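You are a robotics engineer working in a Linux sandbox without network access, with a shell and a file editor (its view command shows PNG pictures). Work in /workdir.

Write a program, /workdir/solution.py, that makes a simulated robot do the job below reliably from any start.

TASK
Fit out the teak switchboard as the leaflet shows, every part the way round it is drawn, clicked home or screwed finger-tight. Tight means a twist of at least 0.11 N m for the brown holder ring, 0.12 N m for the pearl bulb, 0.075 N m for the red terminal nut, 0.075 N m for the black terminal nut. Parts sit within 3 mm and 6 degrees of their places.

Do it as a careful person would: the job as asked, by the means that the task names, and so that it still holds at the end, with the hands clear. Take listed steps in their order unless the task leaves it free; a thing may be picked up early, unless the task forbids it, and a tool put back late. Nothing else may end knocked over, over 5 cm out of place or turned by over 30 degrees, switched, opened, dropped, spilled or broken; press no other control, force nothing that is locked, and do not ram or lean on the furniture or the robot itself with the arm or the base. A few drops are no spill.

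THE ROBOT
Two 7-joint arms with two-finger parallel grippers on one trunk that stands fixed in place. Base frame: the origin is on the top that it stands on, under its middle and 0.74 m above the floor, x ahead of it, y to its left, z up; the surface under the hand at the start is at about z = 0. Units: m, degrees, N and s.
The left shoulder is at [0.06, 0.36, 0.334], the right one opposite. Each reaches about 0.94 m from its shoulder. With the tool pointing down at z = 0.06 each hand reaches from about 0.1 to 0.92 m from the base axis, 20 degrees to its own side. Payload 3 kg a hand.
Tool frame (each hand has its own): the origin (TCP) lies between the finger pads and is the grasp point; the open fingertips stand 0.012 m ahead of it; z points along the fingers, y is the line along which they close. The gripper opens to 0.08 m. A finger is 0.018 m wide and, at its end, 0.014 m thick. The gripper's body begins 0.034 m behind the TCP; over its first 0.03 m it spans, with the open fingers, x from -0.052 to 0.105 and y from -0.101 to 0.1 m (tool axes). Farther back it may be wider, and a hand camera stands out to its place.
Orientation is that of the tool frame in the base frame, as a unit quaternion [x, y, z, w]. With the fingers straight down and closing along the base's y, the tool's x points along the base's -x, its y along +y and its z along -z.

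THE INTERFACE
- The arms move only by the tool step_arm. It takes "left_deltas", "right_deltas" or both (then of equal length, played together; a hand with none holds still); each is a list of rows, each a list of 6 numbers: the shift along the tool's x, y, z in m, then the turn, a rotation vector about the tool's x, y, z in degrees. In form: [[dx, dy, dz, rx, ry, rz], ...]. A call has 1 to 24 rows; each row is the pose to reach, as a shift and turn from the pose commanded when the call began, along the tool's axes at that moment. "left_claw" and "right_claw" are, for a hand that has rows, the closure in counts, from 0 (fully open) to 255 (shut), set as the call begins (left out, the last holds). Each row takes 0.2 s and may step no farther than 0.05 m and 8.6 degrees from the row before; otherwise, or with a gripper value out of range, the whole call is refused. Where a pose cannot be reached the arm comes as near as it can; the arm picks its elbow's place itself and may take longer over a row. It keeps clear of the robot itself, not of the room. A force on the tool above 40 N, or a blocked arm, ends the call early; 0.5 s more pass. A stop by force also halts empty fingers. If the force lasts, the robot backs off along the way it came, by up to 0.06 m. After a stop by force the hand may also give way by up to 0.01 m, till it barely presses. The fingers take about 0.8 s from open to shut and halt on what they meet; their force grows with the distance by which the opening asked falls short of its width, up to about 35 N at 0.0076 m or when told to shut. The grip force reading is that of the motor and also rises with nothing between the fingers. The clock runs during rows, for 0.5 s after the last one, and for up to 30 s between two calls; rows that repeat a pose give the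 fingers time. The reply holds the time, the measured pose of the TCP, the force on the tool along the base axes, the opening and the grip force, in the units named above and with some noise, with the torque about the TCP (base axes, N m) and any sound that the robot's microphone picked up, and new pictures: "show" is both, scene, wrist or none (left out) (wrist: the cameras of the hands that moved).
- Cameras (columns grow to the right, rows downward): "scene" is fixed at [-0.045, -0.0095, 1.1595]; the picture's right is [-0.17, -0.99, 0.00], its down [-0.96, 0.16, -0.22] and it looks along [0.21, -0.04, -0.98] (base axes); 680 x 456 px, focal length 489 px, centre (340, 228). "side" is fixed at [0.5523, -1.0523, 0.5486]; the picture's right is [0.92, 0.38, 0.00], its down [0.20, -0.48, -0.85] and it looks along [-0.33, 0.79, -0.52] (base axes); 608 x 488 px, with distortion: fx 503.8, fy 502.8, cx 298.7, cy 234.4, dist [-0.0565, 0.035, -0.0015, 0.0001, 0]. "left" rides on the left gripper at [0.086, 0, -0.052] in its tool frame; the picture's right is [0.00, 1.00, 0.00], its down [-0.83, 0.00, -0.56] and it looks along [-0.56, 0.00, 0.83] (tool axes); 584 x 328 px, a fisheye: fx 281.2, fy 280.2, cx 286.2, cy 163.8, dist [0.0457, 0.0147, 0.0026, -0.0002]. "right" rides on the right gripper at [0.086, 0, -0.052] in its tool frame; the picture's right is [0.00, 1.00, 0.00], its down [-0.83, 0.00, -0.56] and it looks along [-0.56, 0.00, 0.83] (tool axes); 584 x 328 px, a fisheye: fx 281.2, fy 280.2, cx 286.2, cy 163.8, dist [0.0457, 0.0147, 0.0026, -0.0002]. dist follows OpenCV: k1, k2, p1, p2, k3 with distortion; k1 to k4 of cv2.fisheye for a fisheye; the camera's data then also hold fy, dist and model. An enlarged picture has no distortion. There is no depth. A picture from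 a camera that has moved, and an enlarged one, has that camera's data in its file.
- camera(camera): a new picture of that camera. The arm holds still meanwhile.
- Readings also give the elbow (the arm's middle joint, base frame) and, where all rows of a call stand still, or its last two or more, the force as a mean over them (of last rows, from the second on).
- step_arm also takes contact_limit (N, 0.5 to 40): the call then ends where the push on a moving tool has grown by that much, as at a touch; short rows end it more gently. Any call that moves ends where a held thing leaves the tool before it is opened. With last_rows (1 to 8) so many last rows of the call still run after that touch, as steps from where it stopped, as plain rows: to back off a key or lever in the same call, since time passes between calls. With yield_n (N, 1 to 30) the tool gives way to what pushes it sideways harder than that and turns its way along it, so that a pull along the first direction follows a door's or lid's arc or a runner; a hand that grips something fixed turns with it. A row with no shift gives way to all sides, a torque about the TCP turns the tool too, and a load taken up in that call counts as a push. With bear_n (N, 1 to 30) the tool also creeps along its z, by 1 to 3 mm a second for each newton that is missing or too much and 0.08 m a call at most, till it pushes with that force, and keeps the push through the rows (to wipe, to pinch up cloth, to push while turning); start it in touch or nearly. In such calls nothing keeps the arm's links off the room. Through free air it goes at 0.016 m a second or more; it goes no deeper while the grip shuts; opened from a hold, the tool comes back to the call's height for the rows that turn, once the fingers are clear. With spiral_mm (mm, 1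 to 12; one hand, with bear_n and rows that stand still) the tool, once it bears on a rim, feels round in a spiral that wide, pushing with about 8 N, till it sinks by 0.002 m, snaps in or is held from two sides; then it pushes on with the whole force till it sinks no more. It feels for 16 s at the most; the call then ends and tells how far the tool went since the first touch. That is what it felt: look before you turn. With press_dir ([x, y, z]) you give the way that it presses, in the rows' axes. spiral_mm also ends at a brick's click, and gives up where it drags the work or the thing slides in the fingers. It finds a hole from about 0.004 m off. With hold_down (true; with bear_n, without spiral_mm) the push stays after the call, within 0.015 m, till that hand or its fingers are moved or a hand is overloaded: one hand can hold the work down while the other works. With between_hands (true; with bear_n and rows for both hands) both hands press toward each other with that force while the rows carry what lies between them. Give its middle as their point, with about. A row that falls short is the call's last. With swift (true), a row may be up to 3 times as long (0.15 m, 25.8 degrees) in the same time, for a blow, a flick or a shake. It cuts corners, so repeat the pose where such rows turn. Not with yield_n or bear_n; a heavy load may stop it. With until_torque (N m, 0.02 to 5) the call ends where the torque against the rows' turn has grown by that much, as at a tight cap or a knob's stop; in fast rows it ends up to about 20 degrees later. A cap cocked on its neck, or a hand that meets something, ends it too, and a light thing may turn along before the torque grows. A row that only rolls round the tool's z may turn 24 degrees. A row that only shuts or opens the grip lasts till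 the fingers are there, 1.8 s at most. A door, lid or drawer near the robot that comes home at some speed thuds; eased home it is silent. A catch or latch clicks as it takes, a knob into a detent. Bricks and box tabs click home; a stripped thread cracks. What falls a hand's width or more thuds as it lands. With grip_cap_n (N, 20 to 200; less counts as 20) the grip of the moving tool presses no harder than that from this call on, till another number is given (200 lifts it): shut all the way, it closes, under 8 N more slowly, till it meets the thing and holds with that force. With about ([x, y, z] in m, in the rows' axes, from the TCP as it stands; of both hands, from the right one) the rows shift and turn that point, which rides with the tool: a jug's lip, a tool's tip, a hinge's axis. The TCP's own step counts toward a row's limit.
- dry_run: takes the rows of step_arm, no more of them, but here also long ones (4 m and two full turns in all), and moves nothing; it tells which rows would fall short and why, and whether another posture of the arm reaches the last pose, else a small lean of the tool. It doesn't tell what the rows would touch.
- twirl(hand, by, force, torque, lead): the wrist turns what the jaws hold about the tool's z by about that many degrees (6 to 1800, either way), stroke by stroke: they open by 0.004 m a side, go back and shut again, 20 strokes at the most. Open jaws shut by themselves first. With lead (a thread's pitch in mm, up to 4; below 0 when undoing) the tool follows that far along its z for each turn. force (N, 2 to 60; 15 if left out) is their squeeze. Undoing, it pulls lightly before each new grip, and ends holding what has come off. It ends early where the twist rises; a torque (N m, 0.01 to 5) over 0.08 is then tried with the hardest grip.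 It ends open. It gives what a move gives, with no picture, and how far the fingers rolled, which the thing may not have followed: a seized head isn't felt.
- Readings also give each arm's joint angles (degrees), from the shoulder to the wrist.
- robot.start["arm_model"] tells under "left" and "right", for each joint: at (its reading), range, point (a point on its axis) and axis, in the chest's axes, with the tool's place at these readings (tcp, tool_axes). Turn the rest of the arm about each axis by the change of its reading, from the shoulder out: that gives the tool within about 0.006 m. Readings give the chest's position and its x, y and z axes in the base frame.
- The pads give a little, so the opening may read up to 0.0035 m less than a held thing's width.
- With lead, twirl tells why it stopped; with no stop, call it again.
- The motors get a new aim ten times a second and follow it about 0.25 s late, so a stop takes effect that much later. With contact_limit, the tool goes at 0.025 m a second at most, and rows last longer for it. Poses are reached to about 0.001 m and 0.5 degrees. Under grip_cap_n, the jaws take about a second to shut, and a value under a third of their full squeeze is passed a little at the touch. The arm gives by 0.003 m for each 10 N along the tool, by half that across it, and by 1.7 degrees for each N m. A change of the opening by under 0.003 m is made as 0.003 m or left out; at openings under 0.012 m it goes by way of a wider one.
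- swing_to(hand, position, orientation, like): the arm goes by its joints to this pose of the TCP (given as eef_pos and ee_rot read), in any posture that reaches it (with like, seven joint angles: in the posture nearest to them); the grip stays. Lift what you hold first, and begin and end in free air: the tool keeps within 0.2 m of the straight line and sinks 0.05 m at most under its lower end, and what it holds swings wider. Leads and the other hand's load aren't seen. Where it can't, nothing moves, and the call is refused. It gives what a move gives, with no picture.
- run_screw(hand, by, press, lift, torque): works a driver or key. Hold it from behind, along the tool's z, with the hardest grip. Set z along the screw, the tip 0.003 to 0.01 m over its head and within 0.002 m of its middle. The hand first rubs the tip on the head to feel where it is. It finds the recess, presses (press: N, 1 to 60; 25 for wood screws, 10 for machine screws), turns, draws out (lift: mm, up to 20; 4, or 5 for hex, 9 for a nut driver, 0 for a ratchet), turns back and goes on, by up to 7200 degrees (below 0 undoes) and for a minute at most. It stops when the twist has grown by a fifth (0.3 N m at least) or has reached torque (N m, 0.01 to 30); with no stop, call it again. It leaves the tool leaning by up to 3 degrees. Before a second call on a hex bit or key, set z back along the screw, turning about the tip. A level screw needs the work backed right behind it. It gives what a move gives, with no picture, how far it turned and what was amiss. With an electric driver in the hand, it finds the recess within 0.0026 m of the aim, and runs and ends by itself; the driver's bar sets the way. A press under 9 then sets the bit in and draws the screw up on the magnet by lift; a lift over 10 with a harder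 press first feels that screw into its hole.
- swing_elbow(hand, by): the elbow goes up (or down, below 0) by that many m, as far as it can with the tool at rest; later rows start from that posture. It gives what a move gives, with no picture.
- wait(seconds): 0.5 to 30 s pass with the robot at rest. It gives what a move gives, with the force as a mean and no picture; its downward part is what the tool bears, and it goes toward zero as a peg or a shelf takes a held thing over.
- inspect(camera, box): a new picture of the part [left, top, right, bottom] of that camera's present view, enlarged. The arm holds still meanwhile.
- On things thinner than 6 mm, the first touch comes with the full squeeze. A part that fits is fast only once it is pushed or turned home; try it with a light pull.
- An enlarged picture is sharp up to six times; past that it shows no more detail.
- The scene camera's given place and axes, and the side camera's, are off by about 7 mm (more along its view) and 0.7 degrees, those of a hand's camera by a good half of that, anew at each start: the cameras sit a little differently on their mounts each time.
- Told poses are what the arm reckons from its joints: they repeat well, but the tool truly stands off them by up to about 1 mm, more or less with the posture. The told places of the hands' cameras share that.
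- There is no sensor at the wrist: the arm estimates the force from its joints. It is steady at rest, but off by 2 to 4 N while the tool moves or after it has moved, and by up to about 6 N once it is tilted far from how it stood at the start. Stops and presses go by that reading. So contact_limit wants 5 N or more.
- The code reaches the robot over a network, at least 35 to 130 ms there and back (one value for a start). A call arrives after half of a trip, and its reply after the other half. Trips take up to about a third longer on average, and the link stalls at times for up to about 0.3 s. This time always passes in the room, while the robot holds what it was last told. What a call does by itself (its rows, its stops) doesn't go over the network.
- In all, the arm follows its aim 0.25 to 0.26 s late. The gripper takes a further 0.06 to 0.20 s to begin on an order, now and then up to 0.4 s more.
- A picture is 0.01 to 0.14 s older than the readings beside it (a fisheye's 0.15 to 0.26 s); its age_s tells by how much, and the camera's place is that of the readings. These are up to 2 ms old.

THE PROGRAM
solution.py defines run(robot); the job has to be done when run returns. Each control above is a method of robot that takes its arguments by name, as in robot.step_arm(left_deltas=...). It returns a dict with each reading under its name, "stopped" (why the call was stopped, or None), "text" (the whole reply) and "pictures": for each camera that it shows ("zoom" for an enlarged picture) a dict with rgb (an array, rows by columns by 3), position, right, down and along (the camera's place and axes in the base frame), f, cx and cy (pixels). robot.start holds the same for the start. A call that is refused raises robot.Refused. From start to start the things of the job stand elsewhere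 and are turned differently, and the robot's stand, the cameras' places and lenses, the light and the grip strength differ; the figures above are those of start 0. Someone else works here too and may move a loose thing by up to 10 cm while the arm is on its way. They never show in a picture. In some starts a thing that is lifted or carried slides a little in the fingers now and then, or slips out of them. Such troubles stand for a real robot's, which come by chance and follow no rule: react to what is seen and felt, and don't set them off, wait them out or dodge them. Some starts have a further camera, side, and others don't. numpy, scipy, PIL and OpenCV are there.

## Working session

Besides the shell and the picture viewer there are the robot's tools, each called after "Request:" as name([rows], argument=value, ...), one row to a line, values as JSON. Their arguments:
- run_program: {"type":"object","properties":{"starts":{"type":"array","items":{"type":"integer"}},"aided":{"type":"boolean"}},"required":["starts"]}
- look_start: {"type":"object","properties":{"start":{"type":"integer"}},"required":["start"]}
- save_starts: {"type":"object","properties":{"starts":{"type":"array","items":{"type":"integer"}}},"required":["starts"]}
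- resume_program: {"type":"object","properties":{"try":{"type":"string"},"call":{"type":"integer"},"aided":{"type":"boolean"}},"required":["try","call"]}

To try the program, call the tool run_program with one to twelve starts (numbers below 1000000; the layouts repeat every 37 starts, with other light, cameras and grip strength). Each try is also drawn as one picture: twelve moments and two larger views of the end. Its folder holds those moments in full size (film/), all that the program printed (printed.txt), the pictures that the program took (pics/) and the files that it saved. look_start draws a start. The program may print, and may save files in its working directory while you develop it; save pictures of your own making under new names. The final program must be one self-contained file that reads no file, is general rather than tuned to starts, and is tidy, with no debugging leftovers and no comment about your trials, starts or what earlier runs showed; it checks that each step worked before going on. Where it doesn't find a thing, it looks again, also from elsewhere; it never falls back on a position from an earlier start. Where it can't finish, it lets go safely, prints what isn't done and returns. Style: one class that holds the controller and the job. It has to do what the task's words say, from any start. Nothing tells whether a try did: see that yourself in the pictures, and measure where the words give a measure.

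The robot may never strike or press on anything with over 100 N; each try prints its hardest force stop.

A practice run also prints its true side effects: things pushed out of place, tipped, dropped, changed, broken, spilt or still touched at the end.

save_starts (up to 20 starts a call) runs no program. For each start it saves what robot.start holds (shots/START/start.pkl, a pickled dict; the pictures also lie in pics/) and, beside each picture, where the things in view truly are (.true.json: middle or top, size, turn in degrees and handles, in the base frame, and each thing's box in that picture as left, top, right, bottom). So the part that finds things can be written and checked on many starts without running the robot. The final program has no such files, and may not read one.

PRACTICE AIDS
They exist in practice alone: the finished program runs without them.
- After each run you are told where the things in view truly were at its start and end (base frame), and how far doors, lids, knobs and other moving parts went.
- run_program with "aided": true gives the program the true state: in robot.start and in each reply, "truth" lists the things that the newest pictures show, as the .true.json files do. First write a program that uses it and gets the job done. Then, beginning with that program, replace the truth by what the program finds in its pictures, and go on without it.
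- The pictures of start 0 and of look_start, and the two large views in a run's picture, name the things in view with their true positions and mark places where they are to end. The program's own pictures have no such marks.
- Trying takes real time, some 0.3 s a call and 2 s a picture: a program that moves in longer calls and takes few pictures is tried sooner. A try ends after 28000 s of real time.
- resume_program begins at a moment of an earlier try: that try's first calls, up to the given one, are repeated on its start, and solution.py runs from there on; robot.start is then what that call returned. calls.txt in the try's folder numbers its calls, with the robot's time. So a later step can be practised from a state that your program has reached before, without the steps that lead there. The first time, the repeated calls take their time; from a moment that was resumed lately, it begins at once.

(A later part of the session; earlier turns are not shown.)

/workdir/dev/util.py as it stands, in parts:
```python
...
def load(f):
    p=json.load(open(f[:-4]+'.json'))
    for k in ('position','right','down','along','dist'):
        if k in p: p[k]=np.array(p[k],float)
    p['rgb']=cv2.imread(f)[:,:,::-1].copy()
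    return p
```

Request:
run_program(starts=[32,100,101,102,103,5,7,8,9,11,12], aided=true)

```text
start 32: the program ran to its end; ended at 179 s after 32 calls; force stops 0; side effects: none; picture: runs/012_start32/film.png
truly, at the start (base frame, m): red switch module middle [0.066, 0.184, 0.018], turned 17.0 degrees; white switch module middle [0.336, 0.179, 0.018], turned -58.0 degrees; green switch module middle [0.584, 0.216, 0.018], turned -164.0 degrees; speed regulator middle [0.544, -0.3, 0.022], turned -177.0 degrees; black regulator knob middle [0.27, -0.493, 0.008], turned -103.0 degrees; three-pin outlet module middle [0.259, -0.198, 0.017], turned -15.0 degrees; yellow plug-in tester middle [0.44, -0.272, 0.019], turned -168.0 degrees; orange pilot light middle [0.266, 0.156, 0.019], turned -127.0 degrees; blue pilot light middle [0.293, 0.355, 0.019], turned 160.0 degrees; porcelain fuse carrier middle [0.493, -0.079, 0.018], turned 5.0 degrees; porcelain fuse carrier middle [0.431, 0.122, 0.018], turned 63.0 degrees; brown holder ring middle [0.414, 0.399, 0.008], turned 86.0 degrees; pearl bulb middle [0.497, 0.027, 0.037], turned 165.0 degrees; red terminal nut middle [0.405, -0.33, 0.008], turned -16.0 degrees; black terminal nut middle [0.482, -0.578, 0.008], turned -51.0 degrees; grey test capacitor middle [0.283, -0.044, 0.025], turned 46.0 degrees
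truly, at the end (base frame, m): red switch module middle [0.066, 0.184, 0.018], turned 17.0 degrees; white switch module middle [0.336, 0.179, 0.018], turned -58.0 degrees; green switch module middle [0.584, 0.216, 0.018], turned -164.0 degrees; speed regulator middle [0.544, -0.3, 0.022], turned -177.0 degrees; black regulator knob middle [0.27, -0.493, 0.008], turned -103.0 degrees; three-pin outlet module middle [0.259, -0.198, 0.017], turned -15.0 degrees; yellow plug-in tester middle [0.44, -0.272, 0.019], turned -168.0 degrees; orange pilot light middle [0.266, 0.156, 0.019], turned -127.0 degrees; blue pilot light middle [0.293, 0.355, 0.019], turned 160.0 degrees; porcelain fuse carrier middle [0.493, -0.079, 0.018], turned 5.0 degrees; porcelain fuse carrier middle [0.431, 0.122, 0.018], turned 63.0 degrees; brown holder ring middle [0.416, -0.068, 0.059], turned 90.0 degrees; pearl bulb middle [0.497, 0.027, 0.037], turned 165.0 degrees; red terminal nut middle [0.405, -0.33, 0.008], turned -16.0 degrees; black terminal nut middle [0.482, -0.578, 0.008], turned -51.0 degrees; grey test capacitor middle [0.283, -0.044, 0.025], turned 46.0 degrees

start 100: the program ran to its end; ended at 50 s after 270 calls; force stops 0; side effects: none; picture: runs/012_start100/film.png
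truly, at the start (base frame, m): red switch module middle [0.111, -0.025, 0.018], turned -134.0 degrees; white switch module middle [0.481, -0.017, 0.018], turned 159.0 degrees; green switch module middle [0.086, 0.139, 0.018], turned 170.0 degrees; speed regulator middle [0.483, -0.401, 0.022], turned 97.0 degrees; black regulator knob middle [0.282, -0.181, 0.008], turned -7.0 degrees; three-pin outlet module middle [0.393, -0.373, 0.017], turned 83.0 degrees; yellow plug-in tester middle [0.233, -0.374, 0.02], turned -5.0 degrees; orange pilot light middle [0.28, -0.091, 0.019], turned 5.0 degrees; blue pilot light middle [0.382, 0.275, 0.019], turned -10.0 degrees; porcelain fuse carrier middle [0.275, -0.018, 0.018], turned -24.0 degrees; porcelain fuse carrier middle [0.53, -0.076, 0.018], turned 5.0 degrees; brown holder ring middle [0.342, 0.113, 0.008], turned 90.0 degrees; pearl bulb middle [0.448, 0.312, 0.037], turned -77.0 degrees; red terminal nut middle [0.333, -0.385, 0.008], turned -120.0 degrees; black terminal nut middle [0.448, -0.334, 0.008], turned 135.0 degrees; grey test capacitor middle [0.49, -0.256, 0.025], turned 50.0 degrees
truly, at the end (base frame, m): red switch module middle [0.111, -0.025, 0.018], turned -134.0 degrees; white switch module middle [0.481, -0.017, 0.018], turned 159.0 degrees; green switch module middle [0.086, 0.139, 0.018], turned 170.0 degrees; speed regulator middle [0.483, -0.401, 0.022], turned 97.0 degrees; black regulator knob middle [0.282, -0.181, 0.008], turned -7.0 degrees; three-pin outlet module middle [0.393, -0.373, 0.017], turned 83.0 degrees; yellow plug-in tester middle [0.233, -0.374, 0.02], turned -5.0 degrees; orange pilot light middle [0.28, -0.091, 0.019], turned 5.0 degrees; blue pilot light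 middle [0.382, 0.275, 0.019], turned -10.0 degrees; porcelain fuse carrier middle [0.275, -0.018, 0.018], turned -24.0 degrees; porcelain fuse carrier middle [0.53, -0.076, 0.018], turned 5.0 degrees; brown holder ring middle [0.342, 0.113, 0.008], turned 90.0 degrees; pearl bulb middle [0.448, 0.312, 0.037], turned -77.0 degrees; red terminal nut middle [0.333, -0.385, 0.008], turned -120.0 degrees; black terminal nut middle [0.448, -0.334, 0.008], turned 135.0 degrees; grey test capacitor middle [0.49, -0.256, 0.025], turned 50.0 degrees

start 101: the program ran to its end; ended at 27 s after 281 calls; force stops 0; side effects: none; picture: runs/012_start101/film.png
truly, at the start (base frame, m): red switch module middle [0.269, 0.056, 0.018], turned -103.0 degrees; white switch module middle [0.192, 0.061, 0.018], turned 54.0 degrees; green switch module middle [0.101, 0.138, 0.018], turned 67.0 degrees; speed regulator middle [0.559, -0.16, 0.022], turned 159.0 degrees; black regulator knob middle [0.132, -0.182, 0.008], turned 110.0 degrees; three-pin outlet module middle [0.502, -0.319, 0.017], turned 58.0 degrees; yellow plug-in tester middle [0.081, -0.061, 0.02], turned -118.0 degrees; orange pilot light middle [0.175, 0.233, 0.019], turned -46.0 degrees; blue pilot light middle [0.584, 0.413, 0.019], turned 101.0 degrees; porcelain fuse carrier middle [0.276, 0.405, 0.018], turned -20.0 degrees; porcelain fuse carrier middle [0.26, 0.222, 0.018], turned -178.0 degrees; brown holder ring middle [0.255, 0.495, 0.008], turned 112.0 degrees; pearl bulb middle [0.368, 0.261, 0.037], turned 46.0 degrees; red terminal nut middle [0.145, -0.234, 0.008], turned 52.0 degrees; black terminal nut middle [0.247, -0.019, 0.008], turned -66.0 degrees; grey test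 capacitor middle [0.283, -0.265, 0.025], turned 0.0 degrees
truly, at the end (base frame, m): red switch module middle [0.269, 0.056, 0.018], turned -103.0 degrees; white switch module middle [0.192, 0.061, 0.018], turned 54.0 degrees; green switch module middle [0.101, 0.138, 0.018], turned 67.0 degrees; speed regulator middle [0.559, -0.16, 0.022], turned 159.0 degrees; black regulator knob middle [0.132, -0.182, 0.008], turned 110.0 degrees; three-pin outlet module middle [0.502, -0.319, 0.017], turned 58.0 degrees; yellow plug-in tester middle [0.081, -0.061, 0.02], turned -118.0 degrees; orange pilot light middle [0.175, 0.233, 0.019], turned -46.0 degrees; blue pilot light middle [0.584, 0.413, 0.019], turned 101.0 degrees; porcelain fuse carrier middle [0.276, 0.405, 0.018], turned -20.0 degrees; porcelain fuse carrier middle [0.26, 0.222, 0.018], turned -178.0 degrees; brown holder ring middle [0.255, 0.495, 0.008], turned 112.0 degrees; pearl bulb middle [0.368, 0.261, 0.037], turned 46.0 degrees; red terminal nut middle [0.145, -0.234, 0.008], turned 52.0 degrees; black terminal nut middle [0.247, -0.019, 0.008], turned -66.0 degrees; grey test capacitor middle [0.283, -0.265, 0.025], turned 0.0 degrees

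start 102: the program ran to its end; ended at 33 s after 311 calls; force stops 0; side effects: none; picture: runs/012_start102/film.png
truly, at the start (base frame, m): red switch module middle [0.48, 0.101, 0.018], turned -166.0 degrees; white switch module middle [0.496, 0.164, 0.018], turned 119.0 degrees; green switch module middle [0.178, 0.017, 0.018], turned 139.0 degrees; speed regulator middle [0.171, -0.139, 0.022], turned -146.0 degrees; black regulator knob middle [0.3, -0.433, 0.008], turned -35.0 degrees; three-pin outlet module middle [0.202, -0.228, 0.017], turned -152.0 degrees; yellow plug-in tester middle [0.337, -0.339, 0.02], turned 169.0 degrees; orange pilot light middle [0.483, 0.411, 0.019], turned 73.0 degrees; blue pilot light middle [0.259, 0.28, 0.019], turned 165.0 degrees; porcelain fuse carrier middle [0.496, 0.248, 0.018], turned -151.0 degrees; porcelain fuse carrier middle [0.364, 0.33, 0.018], turned 129.0 degrees; brown holder ring middle [0.115, 0.088, 0.008], turned 82.0 degrees; pearl bulb middle [0.305, 0.414, 0.037], turned -115.0 degrees; red terminal nut middle [0.427, -0.177, 0.008], turned 124.0 degrees; black terminal nut middle [0.48, -0.323, 0.008], turned -67.0 degrees; grey test capacitor middle [0.275, -0.011, 0.025], turned -71.0 degrees
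truly, at the end (base frame, m): red switch module middle [0.48, 0.101, 0.018], turned -166.0 degrees; white switch module middle [0.496, 0.164, 0.018], turned 119.0 degrees; green switch module middle [0.178, 0.017, 0.018], turned 139.0 degrees; speed regulator middle [0.171, -0.139, 0.022], turned -146.0 degrees; black regulator knob middle [0.3, -0.433, 0.008], turned -35.0 degrees; three-pin outlet module middle [0.202, -0.228, 0.017], turned -152.0 degrees; yellow plug-in tester middle [0.337, -0.339, 0.02], turned 169.0 degrees; orange pilot light middle [0.483, 0.411, 0.019], turned 73.0 degrees; blue pilot light middle [0.259, 0.28, 0.019], turned 165.0 degrees; porcelain fuse carrier middle [0.496, 0.248, 0.018], turned -151.0 degrees; porcelain fuse carrier middle [0.364, 0.33, 0.018], turned 129.0 degrees; brown holder ring middle [0.115, 0.088, 0.008], turned 82.0 degrees; pearl bulb middle [0.305, 0.414, 0.037], turned -115.0 degrees; red terminal nut middle [0.427, -0.177, 0.008], turned 124.0 degrees; black terminal nut middle [0.48, -0.323, 0.008], turned -67.0 degrees; grey test capacitor middle [0.275, -0.011, 0.025], turned -71.0 degrees

start 103: the program ran to its end; ended at 41 s after 296 calls; force stops 0; side effects: none; picture: runs/012_start103/film.png
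truly, at the start (base frame, m): red switch module middle [0.301, 0.297, 0.018], turned 18.0 degrees; white switch module middle [0.241, 0.218, 0.018], turned 51.0 degrees; green switch module middle [0.445, 0.286, 0.018], turned 69.0 degrees; speed regulator middle [0.26, 0.044, 0.022], turned -89.0 degrees; black regulator knob middle [0.18, -0.153, 0.008], turned -54.0 degrees; three-pin outlet module middle [0.074, -0.176, 0.017], turned -140.0 degrees; yellow plug-in tester middle [0.376, -0.305, 0.02], turned 136.0 degrees; orange pilot light middle [0.548, 0.331, 0.019], turned -27.0 degrees; blue pilot light middle [0.233, 0.527, 0.019], turned -101.0 degrees; porcelain fuse carrier middle [0.227, 0.139, 0.018], turned -68.0 degrees; porcelain fuse carrier middle [0.482, 0.014, 0.018], turned -6.0 degrees; brown holder ring middle [0.421, 0.481, 0.008], turned 11.0 degrees; pearl bulb middle [0.582, 0.421, 0.037], turned 145.0 degrees; red terminal nut middle [0.171, 0.057, 0.008], turned -81.0 degrees; black terminal nut middle [0.228, -0.3, 0.008], turned -58.0 degrees; grey test capacitor middle [0.469, -0.176, 0.025], turned -6.0 degrees
truly, at the end (base frame, m): red switch module middle [0.301, 0.297, 0.018], turned 18.0 degrees; white switch module middle [0.241, 0.218, 0.018], turned 51.0 degrees; green switch module middle [0.445, 0.286, 0.018], turned 69.0 degrees; speed regulator middle [0.26, 0.044, 0.022], turned -89.0 degrees; black regulator knob middle [0.18, -0.153, 0.008], turned -54.0 degrees; three-pin outlet module middle [0.074, -0.176, 0.017], turned -140.0 degrees; yellow plug-in tester middle [0.376, -0.305, 0.02], turned 136.0 degrees; orange pilot light middle [0.548, 0.331, 0.019], turned -27.0 degrees; blue pilot light middle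 [0.233, 0.527, 0.019], turned -101.0 degrees; porcelain fuse carrier middle [0.227, 0.139, 0.018], turned -68.0 degrees; porcelain fuse carrier middle [0.482, 0.014, 0.018], turned -6.0 degrees; brown holder ring middle [0.421, 0.481, 0.008], turned 11.0 degrees; pearl bulb middle [0.582, 0.421, 0.037], turned 145.0 degrees; red terminal nut middle [0.171, 0.057, 0.008], turned -81.0 degrees; black terminal nut middle [0.228, -0.3, 0.008], turned -58.0 degrees; grey test capacitor middle [0.469, -0.176, 0.025], turned -6.0 degrees

start 5: the program ran to its end; ended at 206 s after 142 calls; force stops 0; side effects: none; picture: runs/012_start5/film.png
truly, at the start (base frame, m): red switch module middle [0.36, 0.169, 0.018], turned -76.0 degrees; white switch module middle [0.364, 0.257, 0.018], turned 149.0 degrees; green switch module middle [0.473, 0.325, 0.018], turned 108.0 degrees; speed regulator middle [0.473, -0.398, 0.022], turned 170.0 degrees; black regulator knob middle [0.521, -0.096, 0.008], turned -42.0 degrees; three-pin outlet module middle [0.275, -0.355, 0.017], turned -30.0 degrees; yellow plug-in tester middle [0.541, -0.221, 0.02], turned 110.0 degrees; orange pilot light middle [0.193, -0.047, 0.019], turned -158.0 degrees; blue pilot light middle [0.434, 0.136, 0.019], turned -103.0 degrees; porcelain fuse carrier middle [0.479, 0.158, 0.018], turned -7.0 degrees; porcelain fuse carrier middle [0.261, 0.029, 0.018], turned 106.0 degrees; brown holder ring middle [0.524, -0.014, 0.008], turned -2.0 degrees; pearl bulb middle [0.084, 0.054, 0.037], turned 91.0 degrees; red terminal nut middle [0.198, -0.12, 0.008], turned 18.0 degrees; black terminal nut middle [0.153, -0.433, 0.008], turned -111.0 degrees; grey test capacitor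 middle [0.4, -0.5, 0.025], turned 4.0 degrees
truly, at the end (base frame, m): red switch module middle [0.359, 0.136, 0.012], turned -86.0 degrees; white switch module middle [0.407, 0.252, 0.012], turned 78.0 degrees; green switch module middle [0.284, 0.222, 0.012], turned 170.0 degrees; speed regulator middle [0.508, -0.411, 0.022], turned 167.0 degrees; black regulator knob middle [0.521, -0.096, 0.008], turned -42.0 degrees; three-pin outlet module middle [0.275, -0.355, 0.017], turned -30.0 degrees; yellow plug-in tester middle [0.541, -0.221, 0.02], turned 110.0 degrees; orange pilot light middle [0.209, -0.044, 0.01], turned -119.0 degrees; blue pilot light middle [0.434, 0.136, 0.019], turned -103.0 degrees; porcelain fuse carrier middle [0.538, 0.231, 0.018], turned -48.0 degrees; porcelain fuse carrier middle [0.261, 0.029, 0.018], turned 106.0 degrees; brown holder ring middle [0.524, -0.014, 0.008], turned -2.0 degrees; pearl bulb middle [0.084, 0.054, 0.037], turned 91.0 degrees; red terminal nut middle [0.198, -0.12, 0.008], turned 18.0 degrees; black terminal nut middle [0.153, -0.433, 0.008], turned -111.0 degrees; grey test capacitor middle [0.432, -0.495, 0.014], turned 82.0 degrees

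start 7: the program ran to its end; ended at 161 s after 111 calls; force stops 0; side effects: none; picture: runs/012_start7/film.png
truly, at the start (base frame, m): red switch module middle [0.377, 0.238, 0.018], turned 7.0 degrees; white switch module middle [0.274, 0.07, 0.018], turned -52.0 degrees; green switch module middle [0.239, 0.199, 0.018], turned 47.0 degrees; speed regulator middle [0.2, 0.022, 0.022], turned -26.0 degrees; black regulator knob middle [0.268, -0.356, 0.008], turned -157.0 degrees; three-pin outlet module middle [0.213, -0.217, 0.017], turned 59.0 degrees; yellow plug-in tester middle [0.3, -0.232, 0.02], turned -167.0 degrees; orange pilot light middle [0.519, -0.047, 0.019], turned 38.0 degrees; blue pilot light middle [0.373, 0.414, 0.019], turned 91.0 degrees; porcelain fuse carrier middle [0.07, 0.222, 0.018], turned 105.0 degrees; porcelain fuse carrier middle [0.319, 0.187, 0.018], turned 140.0 degrees; brown holder ring middle [0.478, 0.158, 0.008], turned 138.0 degrees; pearl bulb middle [0.294, 0.412, 0.037], turned 29.0 degrees; red terminal nut middle [0.451, -0.295, 0.008], turned -34.0 degrees; black terminal nut middle [0.492, -0.186, 0.008], turned 138.0 degrees; grey test capacitor middle [0.427, -0.363, 0.025], turned 102.0 degrees
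truly, at the end (base frame, m): red switch module middle [0.313, 0.239, 0.012], turned 3.0 degrees; white switch module middle [0.274, 0.07, 0.018], turned -52.0 degrees; green switch module middle [0.239, 0.199, 0.018], turned 47.0 degrees; speed regulator middle [0.215, 0.028, 0.022], turned -31.0 degrees; black regulator knob middle [0.268, -0.356, 0.008], turned -157.0 degrees; three-pin outlet module middle [0.213, -0.217, 0.017], turned 59.0 degrees; yellow plug-in tester middle [0.3, -0.232, 0.02], turned -167.0 degrees; orange pilot light middle [0.519, -0.047, 0.019], turned 38.0 degrees; blue pilot light middle [0.371, 0.432, 0.01], turned 58.0 degrees; porcelain fuse carrier middle [0.07, 0.222, 0.018], turned 105.0 degrees; porcelain fuse carrier middle [0.32, 0.186, 0.018], turned 138.0 degrees; brown holder ring middle [0.478, 0.158, 0.008], turned 138.0 degrees; pearl bulb middle [0.201, 0.448, 0.019], turned 62.0 degrees; red terminal nut middle [0.498, -0.422, 0.008], turned -52.0 degrees; black terminal nut middle [0.492, -0.186, 0.008], turned 138.0 degrees; grey test capacitor middle [0.461, -0.442, 0.014], turned -74.0 degrees

start 8: the program ran to its end; ended at 134 s after 93 calls; force stops 0; side effects: none; picture: runs/012_start8/film.png
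truly, at the start (base frame, m): red switch module middle [0.362, 0.22, 0.018], turned -2.0 degrees; white switch module middle [0.276, -0.091, 0.018], turned 26.0 degrees; green switch module middle [0.496, 0.016, 0.018], turned 132.0 degrees; speed regulator middle [0.169, -0.132, 0.022], turned 149.0 degrees; black regulator knob middle [0.456, -0.313, 0.008], turned -4.0 degrees; three-pin outlet module middle [0.482, -0.204, 0.017], turned 70.0 degrees; yellow plug-in tester middle [0.345, -0.262, 0.02], turned -108.0 degrees; orange pilot light middle [0.454, 0.399, 0.019], turned 106.0 degrees; blue pilot light middle [0.256, 0.086, 0.019], turned -110.0 degrees; porcelain fuse carrier middle [0.229, 0.394, 0.018], turned 120.0 degrees; porcelain fuse carrier middle [0.484, 0.14, 0.018], turned -122.0 degrees; brown holder ring middle [0.485, -0.094, 0.008], turned 143.0 degrees; pearl bulb middle [0.209, 0.218, 0.037], turned 123.0 degrees; red terminal nut middle [0.433, -0.258, 0.008], turned 22.0 degrees; black terminal nut middle [0.273, -0.286, 0.008], turned 169.0 degrees; grey test capacitor middle [0.315, -0.406, 0.025], turned -30.0 degrees
truly, at the end (base frame, m): red switch module middle [0.556, 0.213, 0.012], turned 1.0 degrees; white switch module middle [0.276, -0.091, 0.018], turned 26.0 degrees; green switch module middle [0.496, 0.016, 0.018], turned 132.0 degrees; speed regulator middle [0.169, -0.132, 0.022], turned 149.0 degrees; black regulator knob middle [0.453, -0.307, 0.008], turned -5.0 degrees; three-pin outlet module middle [0.482, -0.204, 0.017], turned 70.0 degrees; yellow plug-in tester middle [0.345, -0.262, 0.02], turned -108.0 degrees; orange pilot light middle [0.463, 0.402, 0.01], turned 117.0 degrees; blue pilot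 light middle [0.256, 0.086, 0.019], turned -110.0 degrees; porcelain fuse carrier middle [0.229, 0.394, 0.018], turned 120.0 degrees; porcelain fuse carrier middle [0.484, 0.14, 0.018], turned -122.0 degrees; brown holder ring middle [0.485, -0.094, 0.008], turned 143.0 degrees; pearl bulb middle [0.209, 0.218, 0.037], turned 123.0 degrees; red terminal nut middle [0.422, -0.446, 0.007], turned -64.0 degrees; black terminal nut middle [0.273, -0.286, 0.008], turned 169.0 degrees; grey test capacitor middle [0.315, -0.406, 0.025], turned -30.0 degrees

start 9: the program ran to its end; ended at 109 s after 79 calls; force stops 0; side effects: none; picture: runs/012_start9/film.png
truly, at the start (base frame, m): red switch module middle [0.276, 0.394, 0.018], turned -51.0 degrees; white switch module middle [0.269, 0.128, 0.018], turned 79.0 degrees; green switch module middle [0.368, 0.34, 0.018], turned -106.0 degrees; speed regulator middle [0.188, 0.137, 0.022], turned -151.0 degrees; black regulator knob middle [0.374, -0.37, 0.008], turned -27.0 degrees; three-pin outlet module middle [0.082, -0.141, 0.017], turned -133.0 degrees; yellow plug-in tester middle [0.455, -0.376, 0.02], turned -77.0 degrees; orange pilot light middle [0.515, 0.22, 0.019], turned 0.0 degrees; blue pilot light middle [0.542, 0.378, 0.019], turned 52.0 degrees; porcelain fuse carrier middle [0.471, 0.48, 0.018], turned -155.0 degrees; porcelain fuse carrier middle [0.344, 0.541, 0.018], turned -173.0 degrees; brown holder ring middle [0.07, 0.219, 0.008], turned 6.0 degrees; pearl bulb middle [0.457, 0.3, 0.037], turned 78.0 degrees; red terminal nut middle [0.248, -0.059, 0.008], turned 115.0 degrees; black terminal nut middle [0.277, 0.061, 0.008], turned 29.0 degrees; grey test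 capacitor middle [0.323, -0.144, 0.025], turned -29.0 degrees
truly, at the end (base frame, m): red switch module middle [0.276, 0.394, 0.018], turned -51.0 degrees; white switch module middle [0.269, 0.128, 0.018], turned 79.0 degrees; green switch module middle [0.363, 0.324, 0.018], turned -137.0 degrees; speed regulator middle [0.188, 0.137, 0.022], turned -151.0 degrees; black regulator knob middle [0.374, -0.37, 0.008], turned -27.0 degrees; three-pin outlet module middle [0.082, -0.141, 0.017], turned -133.0 degrees; yellow plug-in tester middle [0.455, -0.376, 0.02], turned -77.0 degrees; orange pilot light middle [0.515, 0.22, 0.019], turned 0.0 degrees; blue pilot light middle [0.542, 0.378, 0.019], turned 52.0 degrees; porcelain fuse carrier middle [0.474, 0.48, 0.018], turned -153.0 degrees; porcelain fuse carrier middle [0.414, 0.375, 0.012], turned -155.0 degrees; brown holder ring middle [0.07, 0.219, 0.008], turned 6.0 degrees; pearl bulb middle [0.475, 0.286, 0.019], turned 75.0 degrees; red terminal nut middle [0.248, -0.059, 0.008], turned 115.0 degrees; black terminal nut middle [0.277, 0.061, 0.008], turned 29.0 degrees; grey test capacitor middle [0.323, -0.144, 0.025], turned -29.0 degrees

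start 11: the program ran to its end; ended at 147 s after 95 calls; force stops 0; side effects: none; picture: runs/012_start11/film.png
truly, at the start (base frame, m): red switch module middle [0.232, 0.31, 0.018], turned -81.0 degrees; white switch module middle [0.182, 0.114, 0.018], turned 38.0 degrees; green switch module middle [0.645, 0.332, 0.018], turned 7.0 degrees; speed regulator middle [0.504, -0.19, 0.022], turned -53.0 degrees; black regulator knob middle [0.468, -0.29, 0.008], turned -70.0 degrees; three-pin outlet module middle [0.186, -0.235, 0.017], turned -113.0 degrees; yellow plug-in tester middle [0.336, -0.434, 0.02], turned 128.0 degrees; orange pilot light middle [0.284, 0.375, 0.019], turned -53.0 degrees; blue pilot light middle [0.557, 0.245, 0.019], turned 96.0 degrees; porcelain fuse carrier middle [0.277, 0.222, 0.018], turned -16.0 degrees; porcelain fuse carrier middle [0.239, -0.019, 0.018], turned -148.0 degrees; brown holder ring middle [0.37, 0.256, 0.008], turned 153.0 degrees; pearl bulb middle [0.442, 0.164, 0.037], turned 61.0 degrees; red terminal nut middle [0.299, -0.225, 0.008], turned 99.0 degrees; black terminal nut middle [0.534, -0.314, 0.008], turned -101.0 degrees; grey test capacitor middle [0.464, -0.349, 0.025], turned 95.0 degrees
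truly, at the end (base frame, m): red switch module middle [0.232, 0.31, 0.018], turned -81.0 degrees; white switch module middle [0.182, 0.114, 0.018], turned 38.0 degrees; green switch module middle [0.645, 0.332, 0.018], turned 7.0 degrees; speed regulator middle [0.504, -0.19, 0.022], turned -53.0 degrees; black regulator knob middle [0.497, -0.248, 0.008], turned -41.0 degrees; three-pin outlet module middle [0.186, -0.235, 0.017], turned -113.0 degrees; yellow plug-in tester middle [0.336, -0.434, 0.02], turned 128.0 degrees; orange pilot light middle [0.284, 0.375, 0.019], turned -53.0 degrees; blue pilot light middle [0.557, 0.245, 0.019], turned 96.0 degrees; porcelain fuse carrier middle [0.277, 0.222, 0.018], turned -16.0 degrees; porcelain fuse carrier middle [0.252, 0.005, 0.012], turned 154.0 degrees; brown holder ring middle [0.377, 0.254, 0.008], turned 153.0 degrees; pearl bulb middle [0.442, 0.164, 0.037], turned 61.0 degrees; red terminal nut middle [0.299, -0.225, 0.008], turned 99.0 degrees; black terminal nut middle [0.534, -0.314, 0.008], turned -101.0 degrees; grey test capacitor middle [0.47, -0.259, 0.014], turned 50.0 degrees

start 12: the program ran to its end; ended at 120 s after 78 calls; force stops 0; side effects: none; picture: runs/012_start12/film.png
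truly, at the start (base frame, m): red switch module middle [0.361, 0.286, 0.018], turned 17.0 degrees; white switch module middle [0.203, 0.208, 0.018], turned -159.0 degrees; green switch module middle [0.492, 0.108, 0.018], turned -167.0 degrees; speed regulator middle [0.173, -0.11, 0.022], turned -79.0 degrees; black regulator knob middle [0.505, -0.153, 0.008], turned -36.0 degrees; three-pin outlet module middle [0.363, -0.425, 0.017], turned 167.0 degrees; yellow plug-in tester middle [0.265, -0.254, 0.02], turned -166.0 degrees; orange pilot light middle [0.17, 0.043, 0.019], turned 132.0 degrees; blue pilot light middle [0.361, 0.226, 0.019], turned -66.0 degrees; porcelain fuse carrier middle [0.489, -0.007, 0.018], turned -30.0 degrees; porcelain fuse carrier middle [0.196, -0.02, 0.018], turned -15.0 degrees; brown holder ring middle [0.223, 0.296, 0.008], turned 168.0 degrees; pearl bulb middle [0.639, 0.225, 0.037], turned 121.0 degrees; red terminal nut middle [0.505, -0.351, 0.008], turned 65.0 degrees; black terminal nut middle [0.473, -0.231, 0.008], turned 127.0 degrees; grey test capacitor middle [0.275, -0.123, 0.025], turned 6.0 degrees
truly, at the end (base frame, m): red switch module middle [0.361, 0.292, 0.018], turned 12.0 degrees; white switch module middle [0.203, 0.208, 0.018], turned -159.0 degrees; green switch module middle [0.492, 0.108, 0.018], turned -167.0 degrees; speed regulator middle [0.173, -0.11, 0.022], turned -79.0 degrees; black regulator knob middle [0.505, -0.153, 0.008], turned -36.0 degrees; three-pin outlet module middle [0.363, -0.425, 0.017], turned 167.0 degrees; yellow plug-in tester middle [0.265, -0.254, 0.02], turned -166.0 degrees; orange pilot light middle [0.225, 0.019, 0.019], turned 127.0 degrees; blue pilot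 light middle [0.439, 0.18, 0.01], turned 120.0 degrees; porcelain fuse carrier middle [0.489, -0.007, 0.018], turned -30.0 degrees; porcelain fuse carrier middle [0.144, 0.022, 0.012], turned -38.0 degrees; brown holder ring middle [0.223, 0.296, 0.008], turned 168.0 degrees; pearl bulb middle [0.639, 0.225, 0.037], turned 121.0 degrees; red terminal nut middle [0.505, -0.351, 0.008], turned 65.0 degrees; black terminal nut middle [0.473, -0.231, 0.008], turned 127.0 degrees; grey test capacitor middle [0.275, -0.123, 0.025], turned 6.0 degrees
```

```bash
cd /workdir; cat runs/012_start32/log.txt | cut -c1-520; for n in 5 7 8 9 11 12; do grep -h "DROP\|Error\|Hitch\|real" runs/012_start$n/log.txt | cut -c1-200; done
```

```text
right [ 0.2  -0.66  0.38] [-65. -23.  -0. 133.   0.  96.   0.] [-36.9, -25.6, -24.3, 132.7, -6.6, 96.9, 9.0] 3.5
left [0.42 0.36 0.38] [  0. -36.   0. 145.  -0.  70.   0.] [16.9, -36.9, -14.4, 145.2, -9.0, 71.1, 8.3] 6.0
left [0.41 0.4  0.12] [ -6.  -4.   0. 164.  -0.  20.  -6.] [16.3, -4.6, -24.0, 164.2, -5.4, 20.1, -2.5] 8.4
left [0.41 0.4  0.12] [  -6.   -4.    0.  164.   -0.   20. -100.] [23.0, -4.6, -30.9, 163.8, -6.7, 20.5, -95.7] 12.1
left [0.41 0.4  0.12] [  -6.   -4.    0.  164.   -0.   20. -100.] [22.9, -4.6, -31.0, 164.3, -6.7, 19.5, -95.8] 13.3
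grip 0.0483
left [ 0.42 -0.07  0.1 ] [ 50.  11.  -0. 125.  -0.  44. -40.] [58.7, 23.7, -8.1, 125.7, 6.6, 31.1, -44.7] 25.6
[([0.417, -0.068, 0.089], 90.0, 0)]
step_arm stopped in row 10 (left hand): the force on the tool changed by as much as was asked; the commanded pose now lies on the row's line, as far along as the tool got stopped in row 10 (left hand): the force on the tool changed by as much as was asked; the commanded pose now lies on the row's line, as far along as the tool got
time_s: 29.3 | left_eef_pos: [0.4158, -0.068, 0.0717] | left_wrist_force: [0.5, -0.6, 1.4] | left_grip_width: 0.0483 | stopped in row 10 (left hand): the force on the tool changed by as much as was asked; the commanded pose now lies on the row's line, as far along as the tool got
[([0.416, -0.068, 0.065], 90.0, 0)]
twirl the twist at the wrist rose to the torque asked for stopped: the twist at the wrist rose to the torque asked for
TQ 0.2
time_s: 107.5 | left_eef_pos: [0.4156, -0.0678, 0.0674] | left_wrist_force: [0.4, 0.3, 1.4] | left_grip_width: 0.0731 | fingers rolled: 1042.0 | strokes: 8 | stopped: the twist at the wrist rose to the torque asked for
[([0.416, -0.068, 0.059], 92.0, 0)]
twirl the twist at the wrist rose to the torque asked for stopped: the twist at the wrist rose to the torque asked for
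TQ 0.2
time_s: 121.7 | left_eef_pos: [0.416, -0.0681, 0.0672] | left_wrist_force: [0.1, 0.3, 0.9] | left_grip_width: 0.0711 | fingers rolled: 2.0 | strokes: 2 | stopped: the twist at the wrist rose to the torque asked for
[([0.416, -0.068, 0.059], 90.0, 0)]
twirl the twist at the wrist rose to the torque asked for stopped: the twist at the wrist rose to the torque asked for
TQ 0.2
time_s: 135.2 | left_eef_pos: [0.4164, -0.0684, 0.0672] | left_wrist_force: [-0.2, 0.4, 1.2] | left_grip_width: 0.0711 | fingers rolled: 0.0 | strokes: 2 | stopped: the twist at the wrist rose to the torque asked for
[([0.416, -0.068, 0.059], 90.0, 0)]
twirl the twist at the wrist rose to the torque asked for stopped: the twist at the wrist rose to the torque asked for
TQ 0.2
time_s: 148.4 | left_eef_pos: [0.4166, -0.0687, 0.0671] | left_wrist_force: [1.4, -0.1, 1.6] | left_grip_width: 0.0711 | fingers rolled: 0.0 | strokes: 2 | stopped: the twist at the wrist rose to the torque asked for
[([0.416, -0.068, 0.059], 90.0, 0)]
twirl the twist at the wrist rose to the torque asked for stopped: the twist at the wrist rose to the torque asked for
TQ 0.3
time_s: 162.1 | left_eef_pos: [0.4167, -0.0689, 0.0669] | left_wrist_force: [-0.1, 1.4, 1.6] | left_grip_width: 0.0707 | fingers rolled: 1.0 | strokes: 2 | stopped: the twist at the wrist rose to the torque asked for
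[([0.416, -0.068, 0.059], 91.0, 0)]
twirl the twist at the wrist rose to the torque asked for stopped: the twist at the wrist rose to the torque asked for
TQ 0.45
time_s: 177.2 | left_eef_pos: [0.4161, -0.0699, 0.0664] | left_wrist_force: [0.0, -0.1, 1.3] | left_grip_width: 0.0724 | fingers rolled: 26.0 | strokes: 2 | stopped: the twist at the wrist rose to the torque asked for
[([0.416, -0.068, 0.059], 90.0, 0)]
[([0.416, -0.068, 0.059], 90.0, 0)]
real 231.04963898658752
DROP white switch module 0.0435 [0.364 0.257] [([0.407, 0.252, 0.012], 85)]
DROP porcelain fuse carrier 0.0132 [0.479 0.158] [([0.538, 0.231, 0.018], 180), ([0.261, 0.029, 0.018], 0)]
DROP green switch module 0.0435 [0.473 0.325] [([0.284, 0.222, 0.012], 85)]
DROP red switch module 0.0 [0.359 0.136] [([0.359, 0.136, 0.012], 85)]
DROP orange pilot light 0.0187 [ 0.193 -0.047] [([0.209, -0.044, 0.01], 84)]
DROP speed regulator 0.0437 [ 0.473 -0.398] [([0.508, -0.411, 0.022], 0)]
DROP grey test capacitor 0.026 [ 0.4 -0.5] [([0.432, -0.495, 0.014], 90)]
real 263.9867660999298
DROP speed regulator 0.0439 [0.2   0.022] [([0.215, 0.028, 0.022], 0)]
DROP blue pilot light 0.0193 [0.373 0.414] [([0.371, 0.432, 0.01], 84)]
DROP red switch module 0.0437 [0.377 0.238] [([0.313, 0.239, 0.012], 85)]
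DROP red terminal nut 0.0152 [ 0.451 -0.295] [([0.472, -0.436, 0.008], 0)]
DROP grey test capacitor 0.0262 [ 0.427 -0.363] [([0.461, -0.442, 0.014], 90)]
real 229.38190245628357
DROP red switch module 0.0436 [0.362 0.22 ] [([0.556, 0.213, 0.012], 85)]
DROP orange pilot light 0.0193 [0.454 0.399] [([0.463, 0.402, 0.01], 84)]
DROP red terminal nut 0.0154 [ 0.433 -0.258] [([0.422, -0.446, 0.007], 90)]
DROP black regulator knob 0.0232 [ 0.456 -0.313] [([0.453, -0.307, 0.008], 0)]
real 192.1840536594391
DROP porcelain fuse carrier 0.0132 [0.471 0.48 ] [([0.474, 0.48, 0.018], 0), ([0.344, 0.541, 0.018], 0)]
DROP porcelain fuse carrier 0.0132 [0.344 0.541] [([0.474, 0.48, 0.018], 0), ([0.414, 0.375, 0.012], 90)]
DROP pearl bulb 0.0429 [0.457 0.3  ] [([0.475, 0.286, 0.019], 78)]
real 158.70780611038208
DROP brown holder ring 0.0483 [0.37  0.256] [([0.377, 0.254, 0.008], 0)]
DROP black regulator knob 0.0231 [ 0.468 -0.29 ] [([0.491, -0.255, 0.008], 180)]
DROP grey test capacitor 0.0262 [ 0.463 -0.349] [([0.47, -0.259, 0.014], 90)]
DROP porcelain fuse carrier 0.0133 [ 0.239 -0.019] [([0.277, 0.222, 0.018], 0), ([0.252, 0.005, 0.012], 74)]
real 202.79968523979187
DROP orange pilot light 0.0 [0.17  0.043] [([0.225, 0.019, 0.019], 0)]
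DROP blue pilot light 0.0189 [0.361 0.226] [([0.439, 0.18, 0.01], 84)]
DROP porcelain fuse carrier 0.0133 [ 0.196 -0.02 ] [([0.489, -0.007, 0.018], 0), ([0.144, 0.022, 0.012], 90)]
real 165.65479373931885
```

```bash
cd /workdir && python - <<'E'
import pickle,re,collections
for n in (100,101,102,103):
    L=pickle.load(open(f'runs/012_start{n}/log.pkl','rb'))
    c=collections.Counter(re.sub(r'-?[\d.]+','#',t) for P,t in L)
    print(n,len(L)); 
    for k,v in c.most_common(6): print('  ',v,k[:400])
print(L[0][1]); print(L[1][1])
E
```

```text
100 265
   115 left hand would fall short: row # (row #: the arm would meet the other arm; short by # m and # degrees; no clear posture reaches the last pose from here)
   77 left hand would fall short: row # (row #: the arm would meet the robot's body; short by # m and # degrees; no clear posture reaches the last pose from here)
   48 left hand would fall short: row #, # (row #: the arm would meet the robot's body; short by # m and # degrees; no clear posture reaches the last pose from here)
   23 left hand would fall short: row #, # (row #: the arm is stretched; short by # m and # degrees; no clear posture reaches the last pose from here)
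   2 left hand would fall short: row #, # (row #: the arm would meet the other arm; short by # m and # degrees; no clear posture reaches the last pose from here)
101 278
   182 left hand would fall short: row # (row #: the arm would meet the robot's body; short by # m and # degrees; no clear posture reaches the last pose from here)
   79 left hand would fall short: row # (row #: joint # at its end (# is at the shoulder); short by # m and # degrees; no clear posture reaches the last pose from here)
   17 left hand would fall short: row # (row #: joint #, # at its end (# is at the shoulder); short by # m and # degrees; no clear posture reaches the last pose from here)
102 306
   116 left hand would fall short: row # (row #: the arm would meet the robot's body; short by # m and # degrees; no clear posture reaches the last pose from here)
   70 left hand would fall short: row # (row #: the arm would meet the robot's body; short by # m and # degrees; no clear posture reaches the last pose from here; it does with the tool turned by [#, #, #] degrees about the base axes)
   33 left hand would fall short: row #, # (row #: joint # at its end (# is at the shoulder); short by # m and # degrees; no clear posture reaches the last pose from here)
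   20 left hand would fall short: row #, # (row #: the arm would meet the robot's body; short by # m and # degrees; no clear posture reaches the last pose from here)
   15 every row is in reach
   14 left hand would fall short: row #, # (row #: joint # at its end (# is at the shoulder); short by # m and # degrees; no clear posture reaches the last pose from here; it does with the tool turned by [#, #, #] degrees about the base axes)
103 291
   129 left hand would fall short: row # (row #: the arm would meet the robot's body; short by # m and # degrees; no clear posture reaches the last pose from here)
   49 left hand would fall short: row # (row #: the arm would meet the robot's body; short by # m and # degrees; no clear posture reaches the last pose from here; it does with the tool turned by [#, #, #] degrees about the base axes)
   26 left hand would fall short: row #, # (row #: joint # at its end (# is at the shoulder); short by # m and # degrees; no clear posture reaches the last pose from here)
   22 left hand would fall short: row #, # (row #: the arm would meet the robot's body; short by # m and # degrees; no clear posture reaches the last pose from here)
   19 left hand would fall short: row #, # (row #: the arm would meet the other arm; short by # m and # degrees; no clear posture reaches the last pose from here)
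   12 left hand would fall short: row #, # (row #: joint # at its end (# is at the shoulder); short by # m and # degrees; no clear posture reaches the last pose from here; it does with the tool turned by [#, #, #] degrees about the base axes)
left hand would fall short: row 2 (row 2: the arm would meet the robot's body; short by 0.089 m and 0.0 degrees; no clear posture reaches the last pose from here)
left hand would fall short: row 1, 2 (row 1: the arm would meet the robot's body; short by 0.061 m and 1.0 degrees; no clear posture reaches the last pose from here)
```

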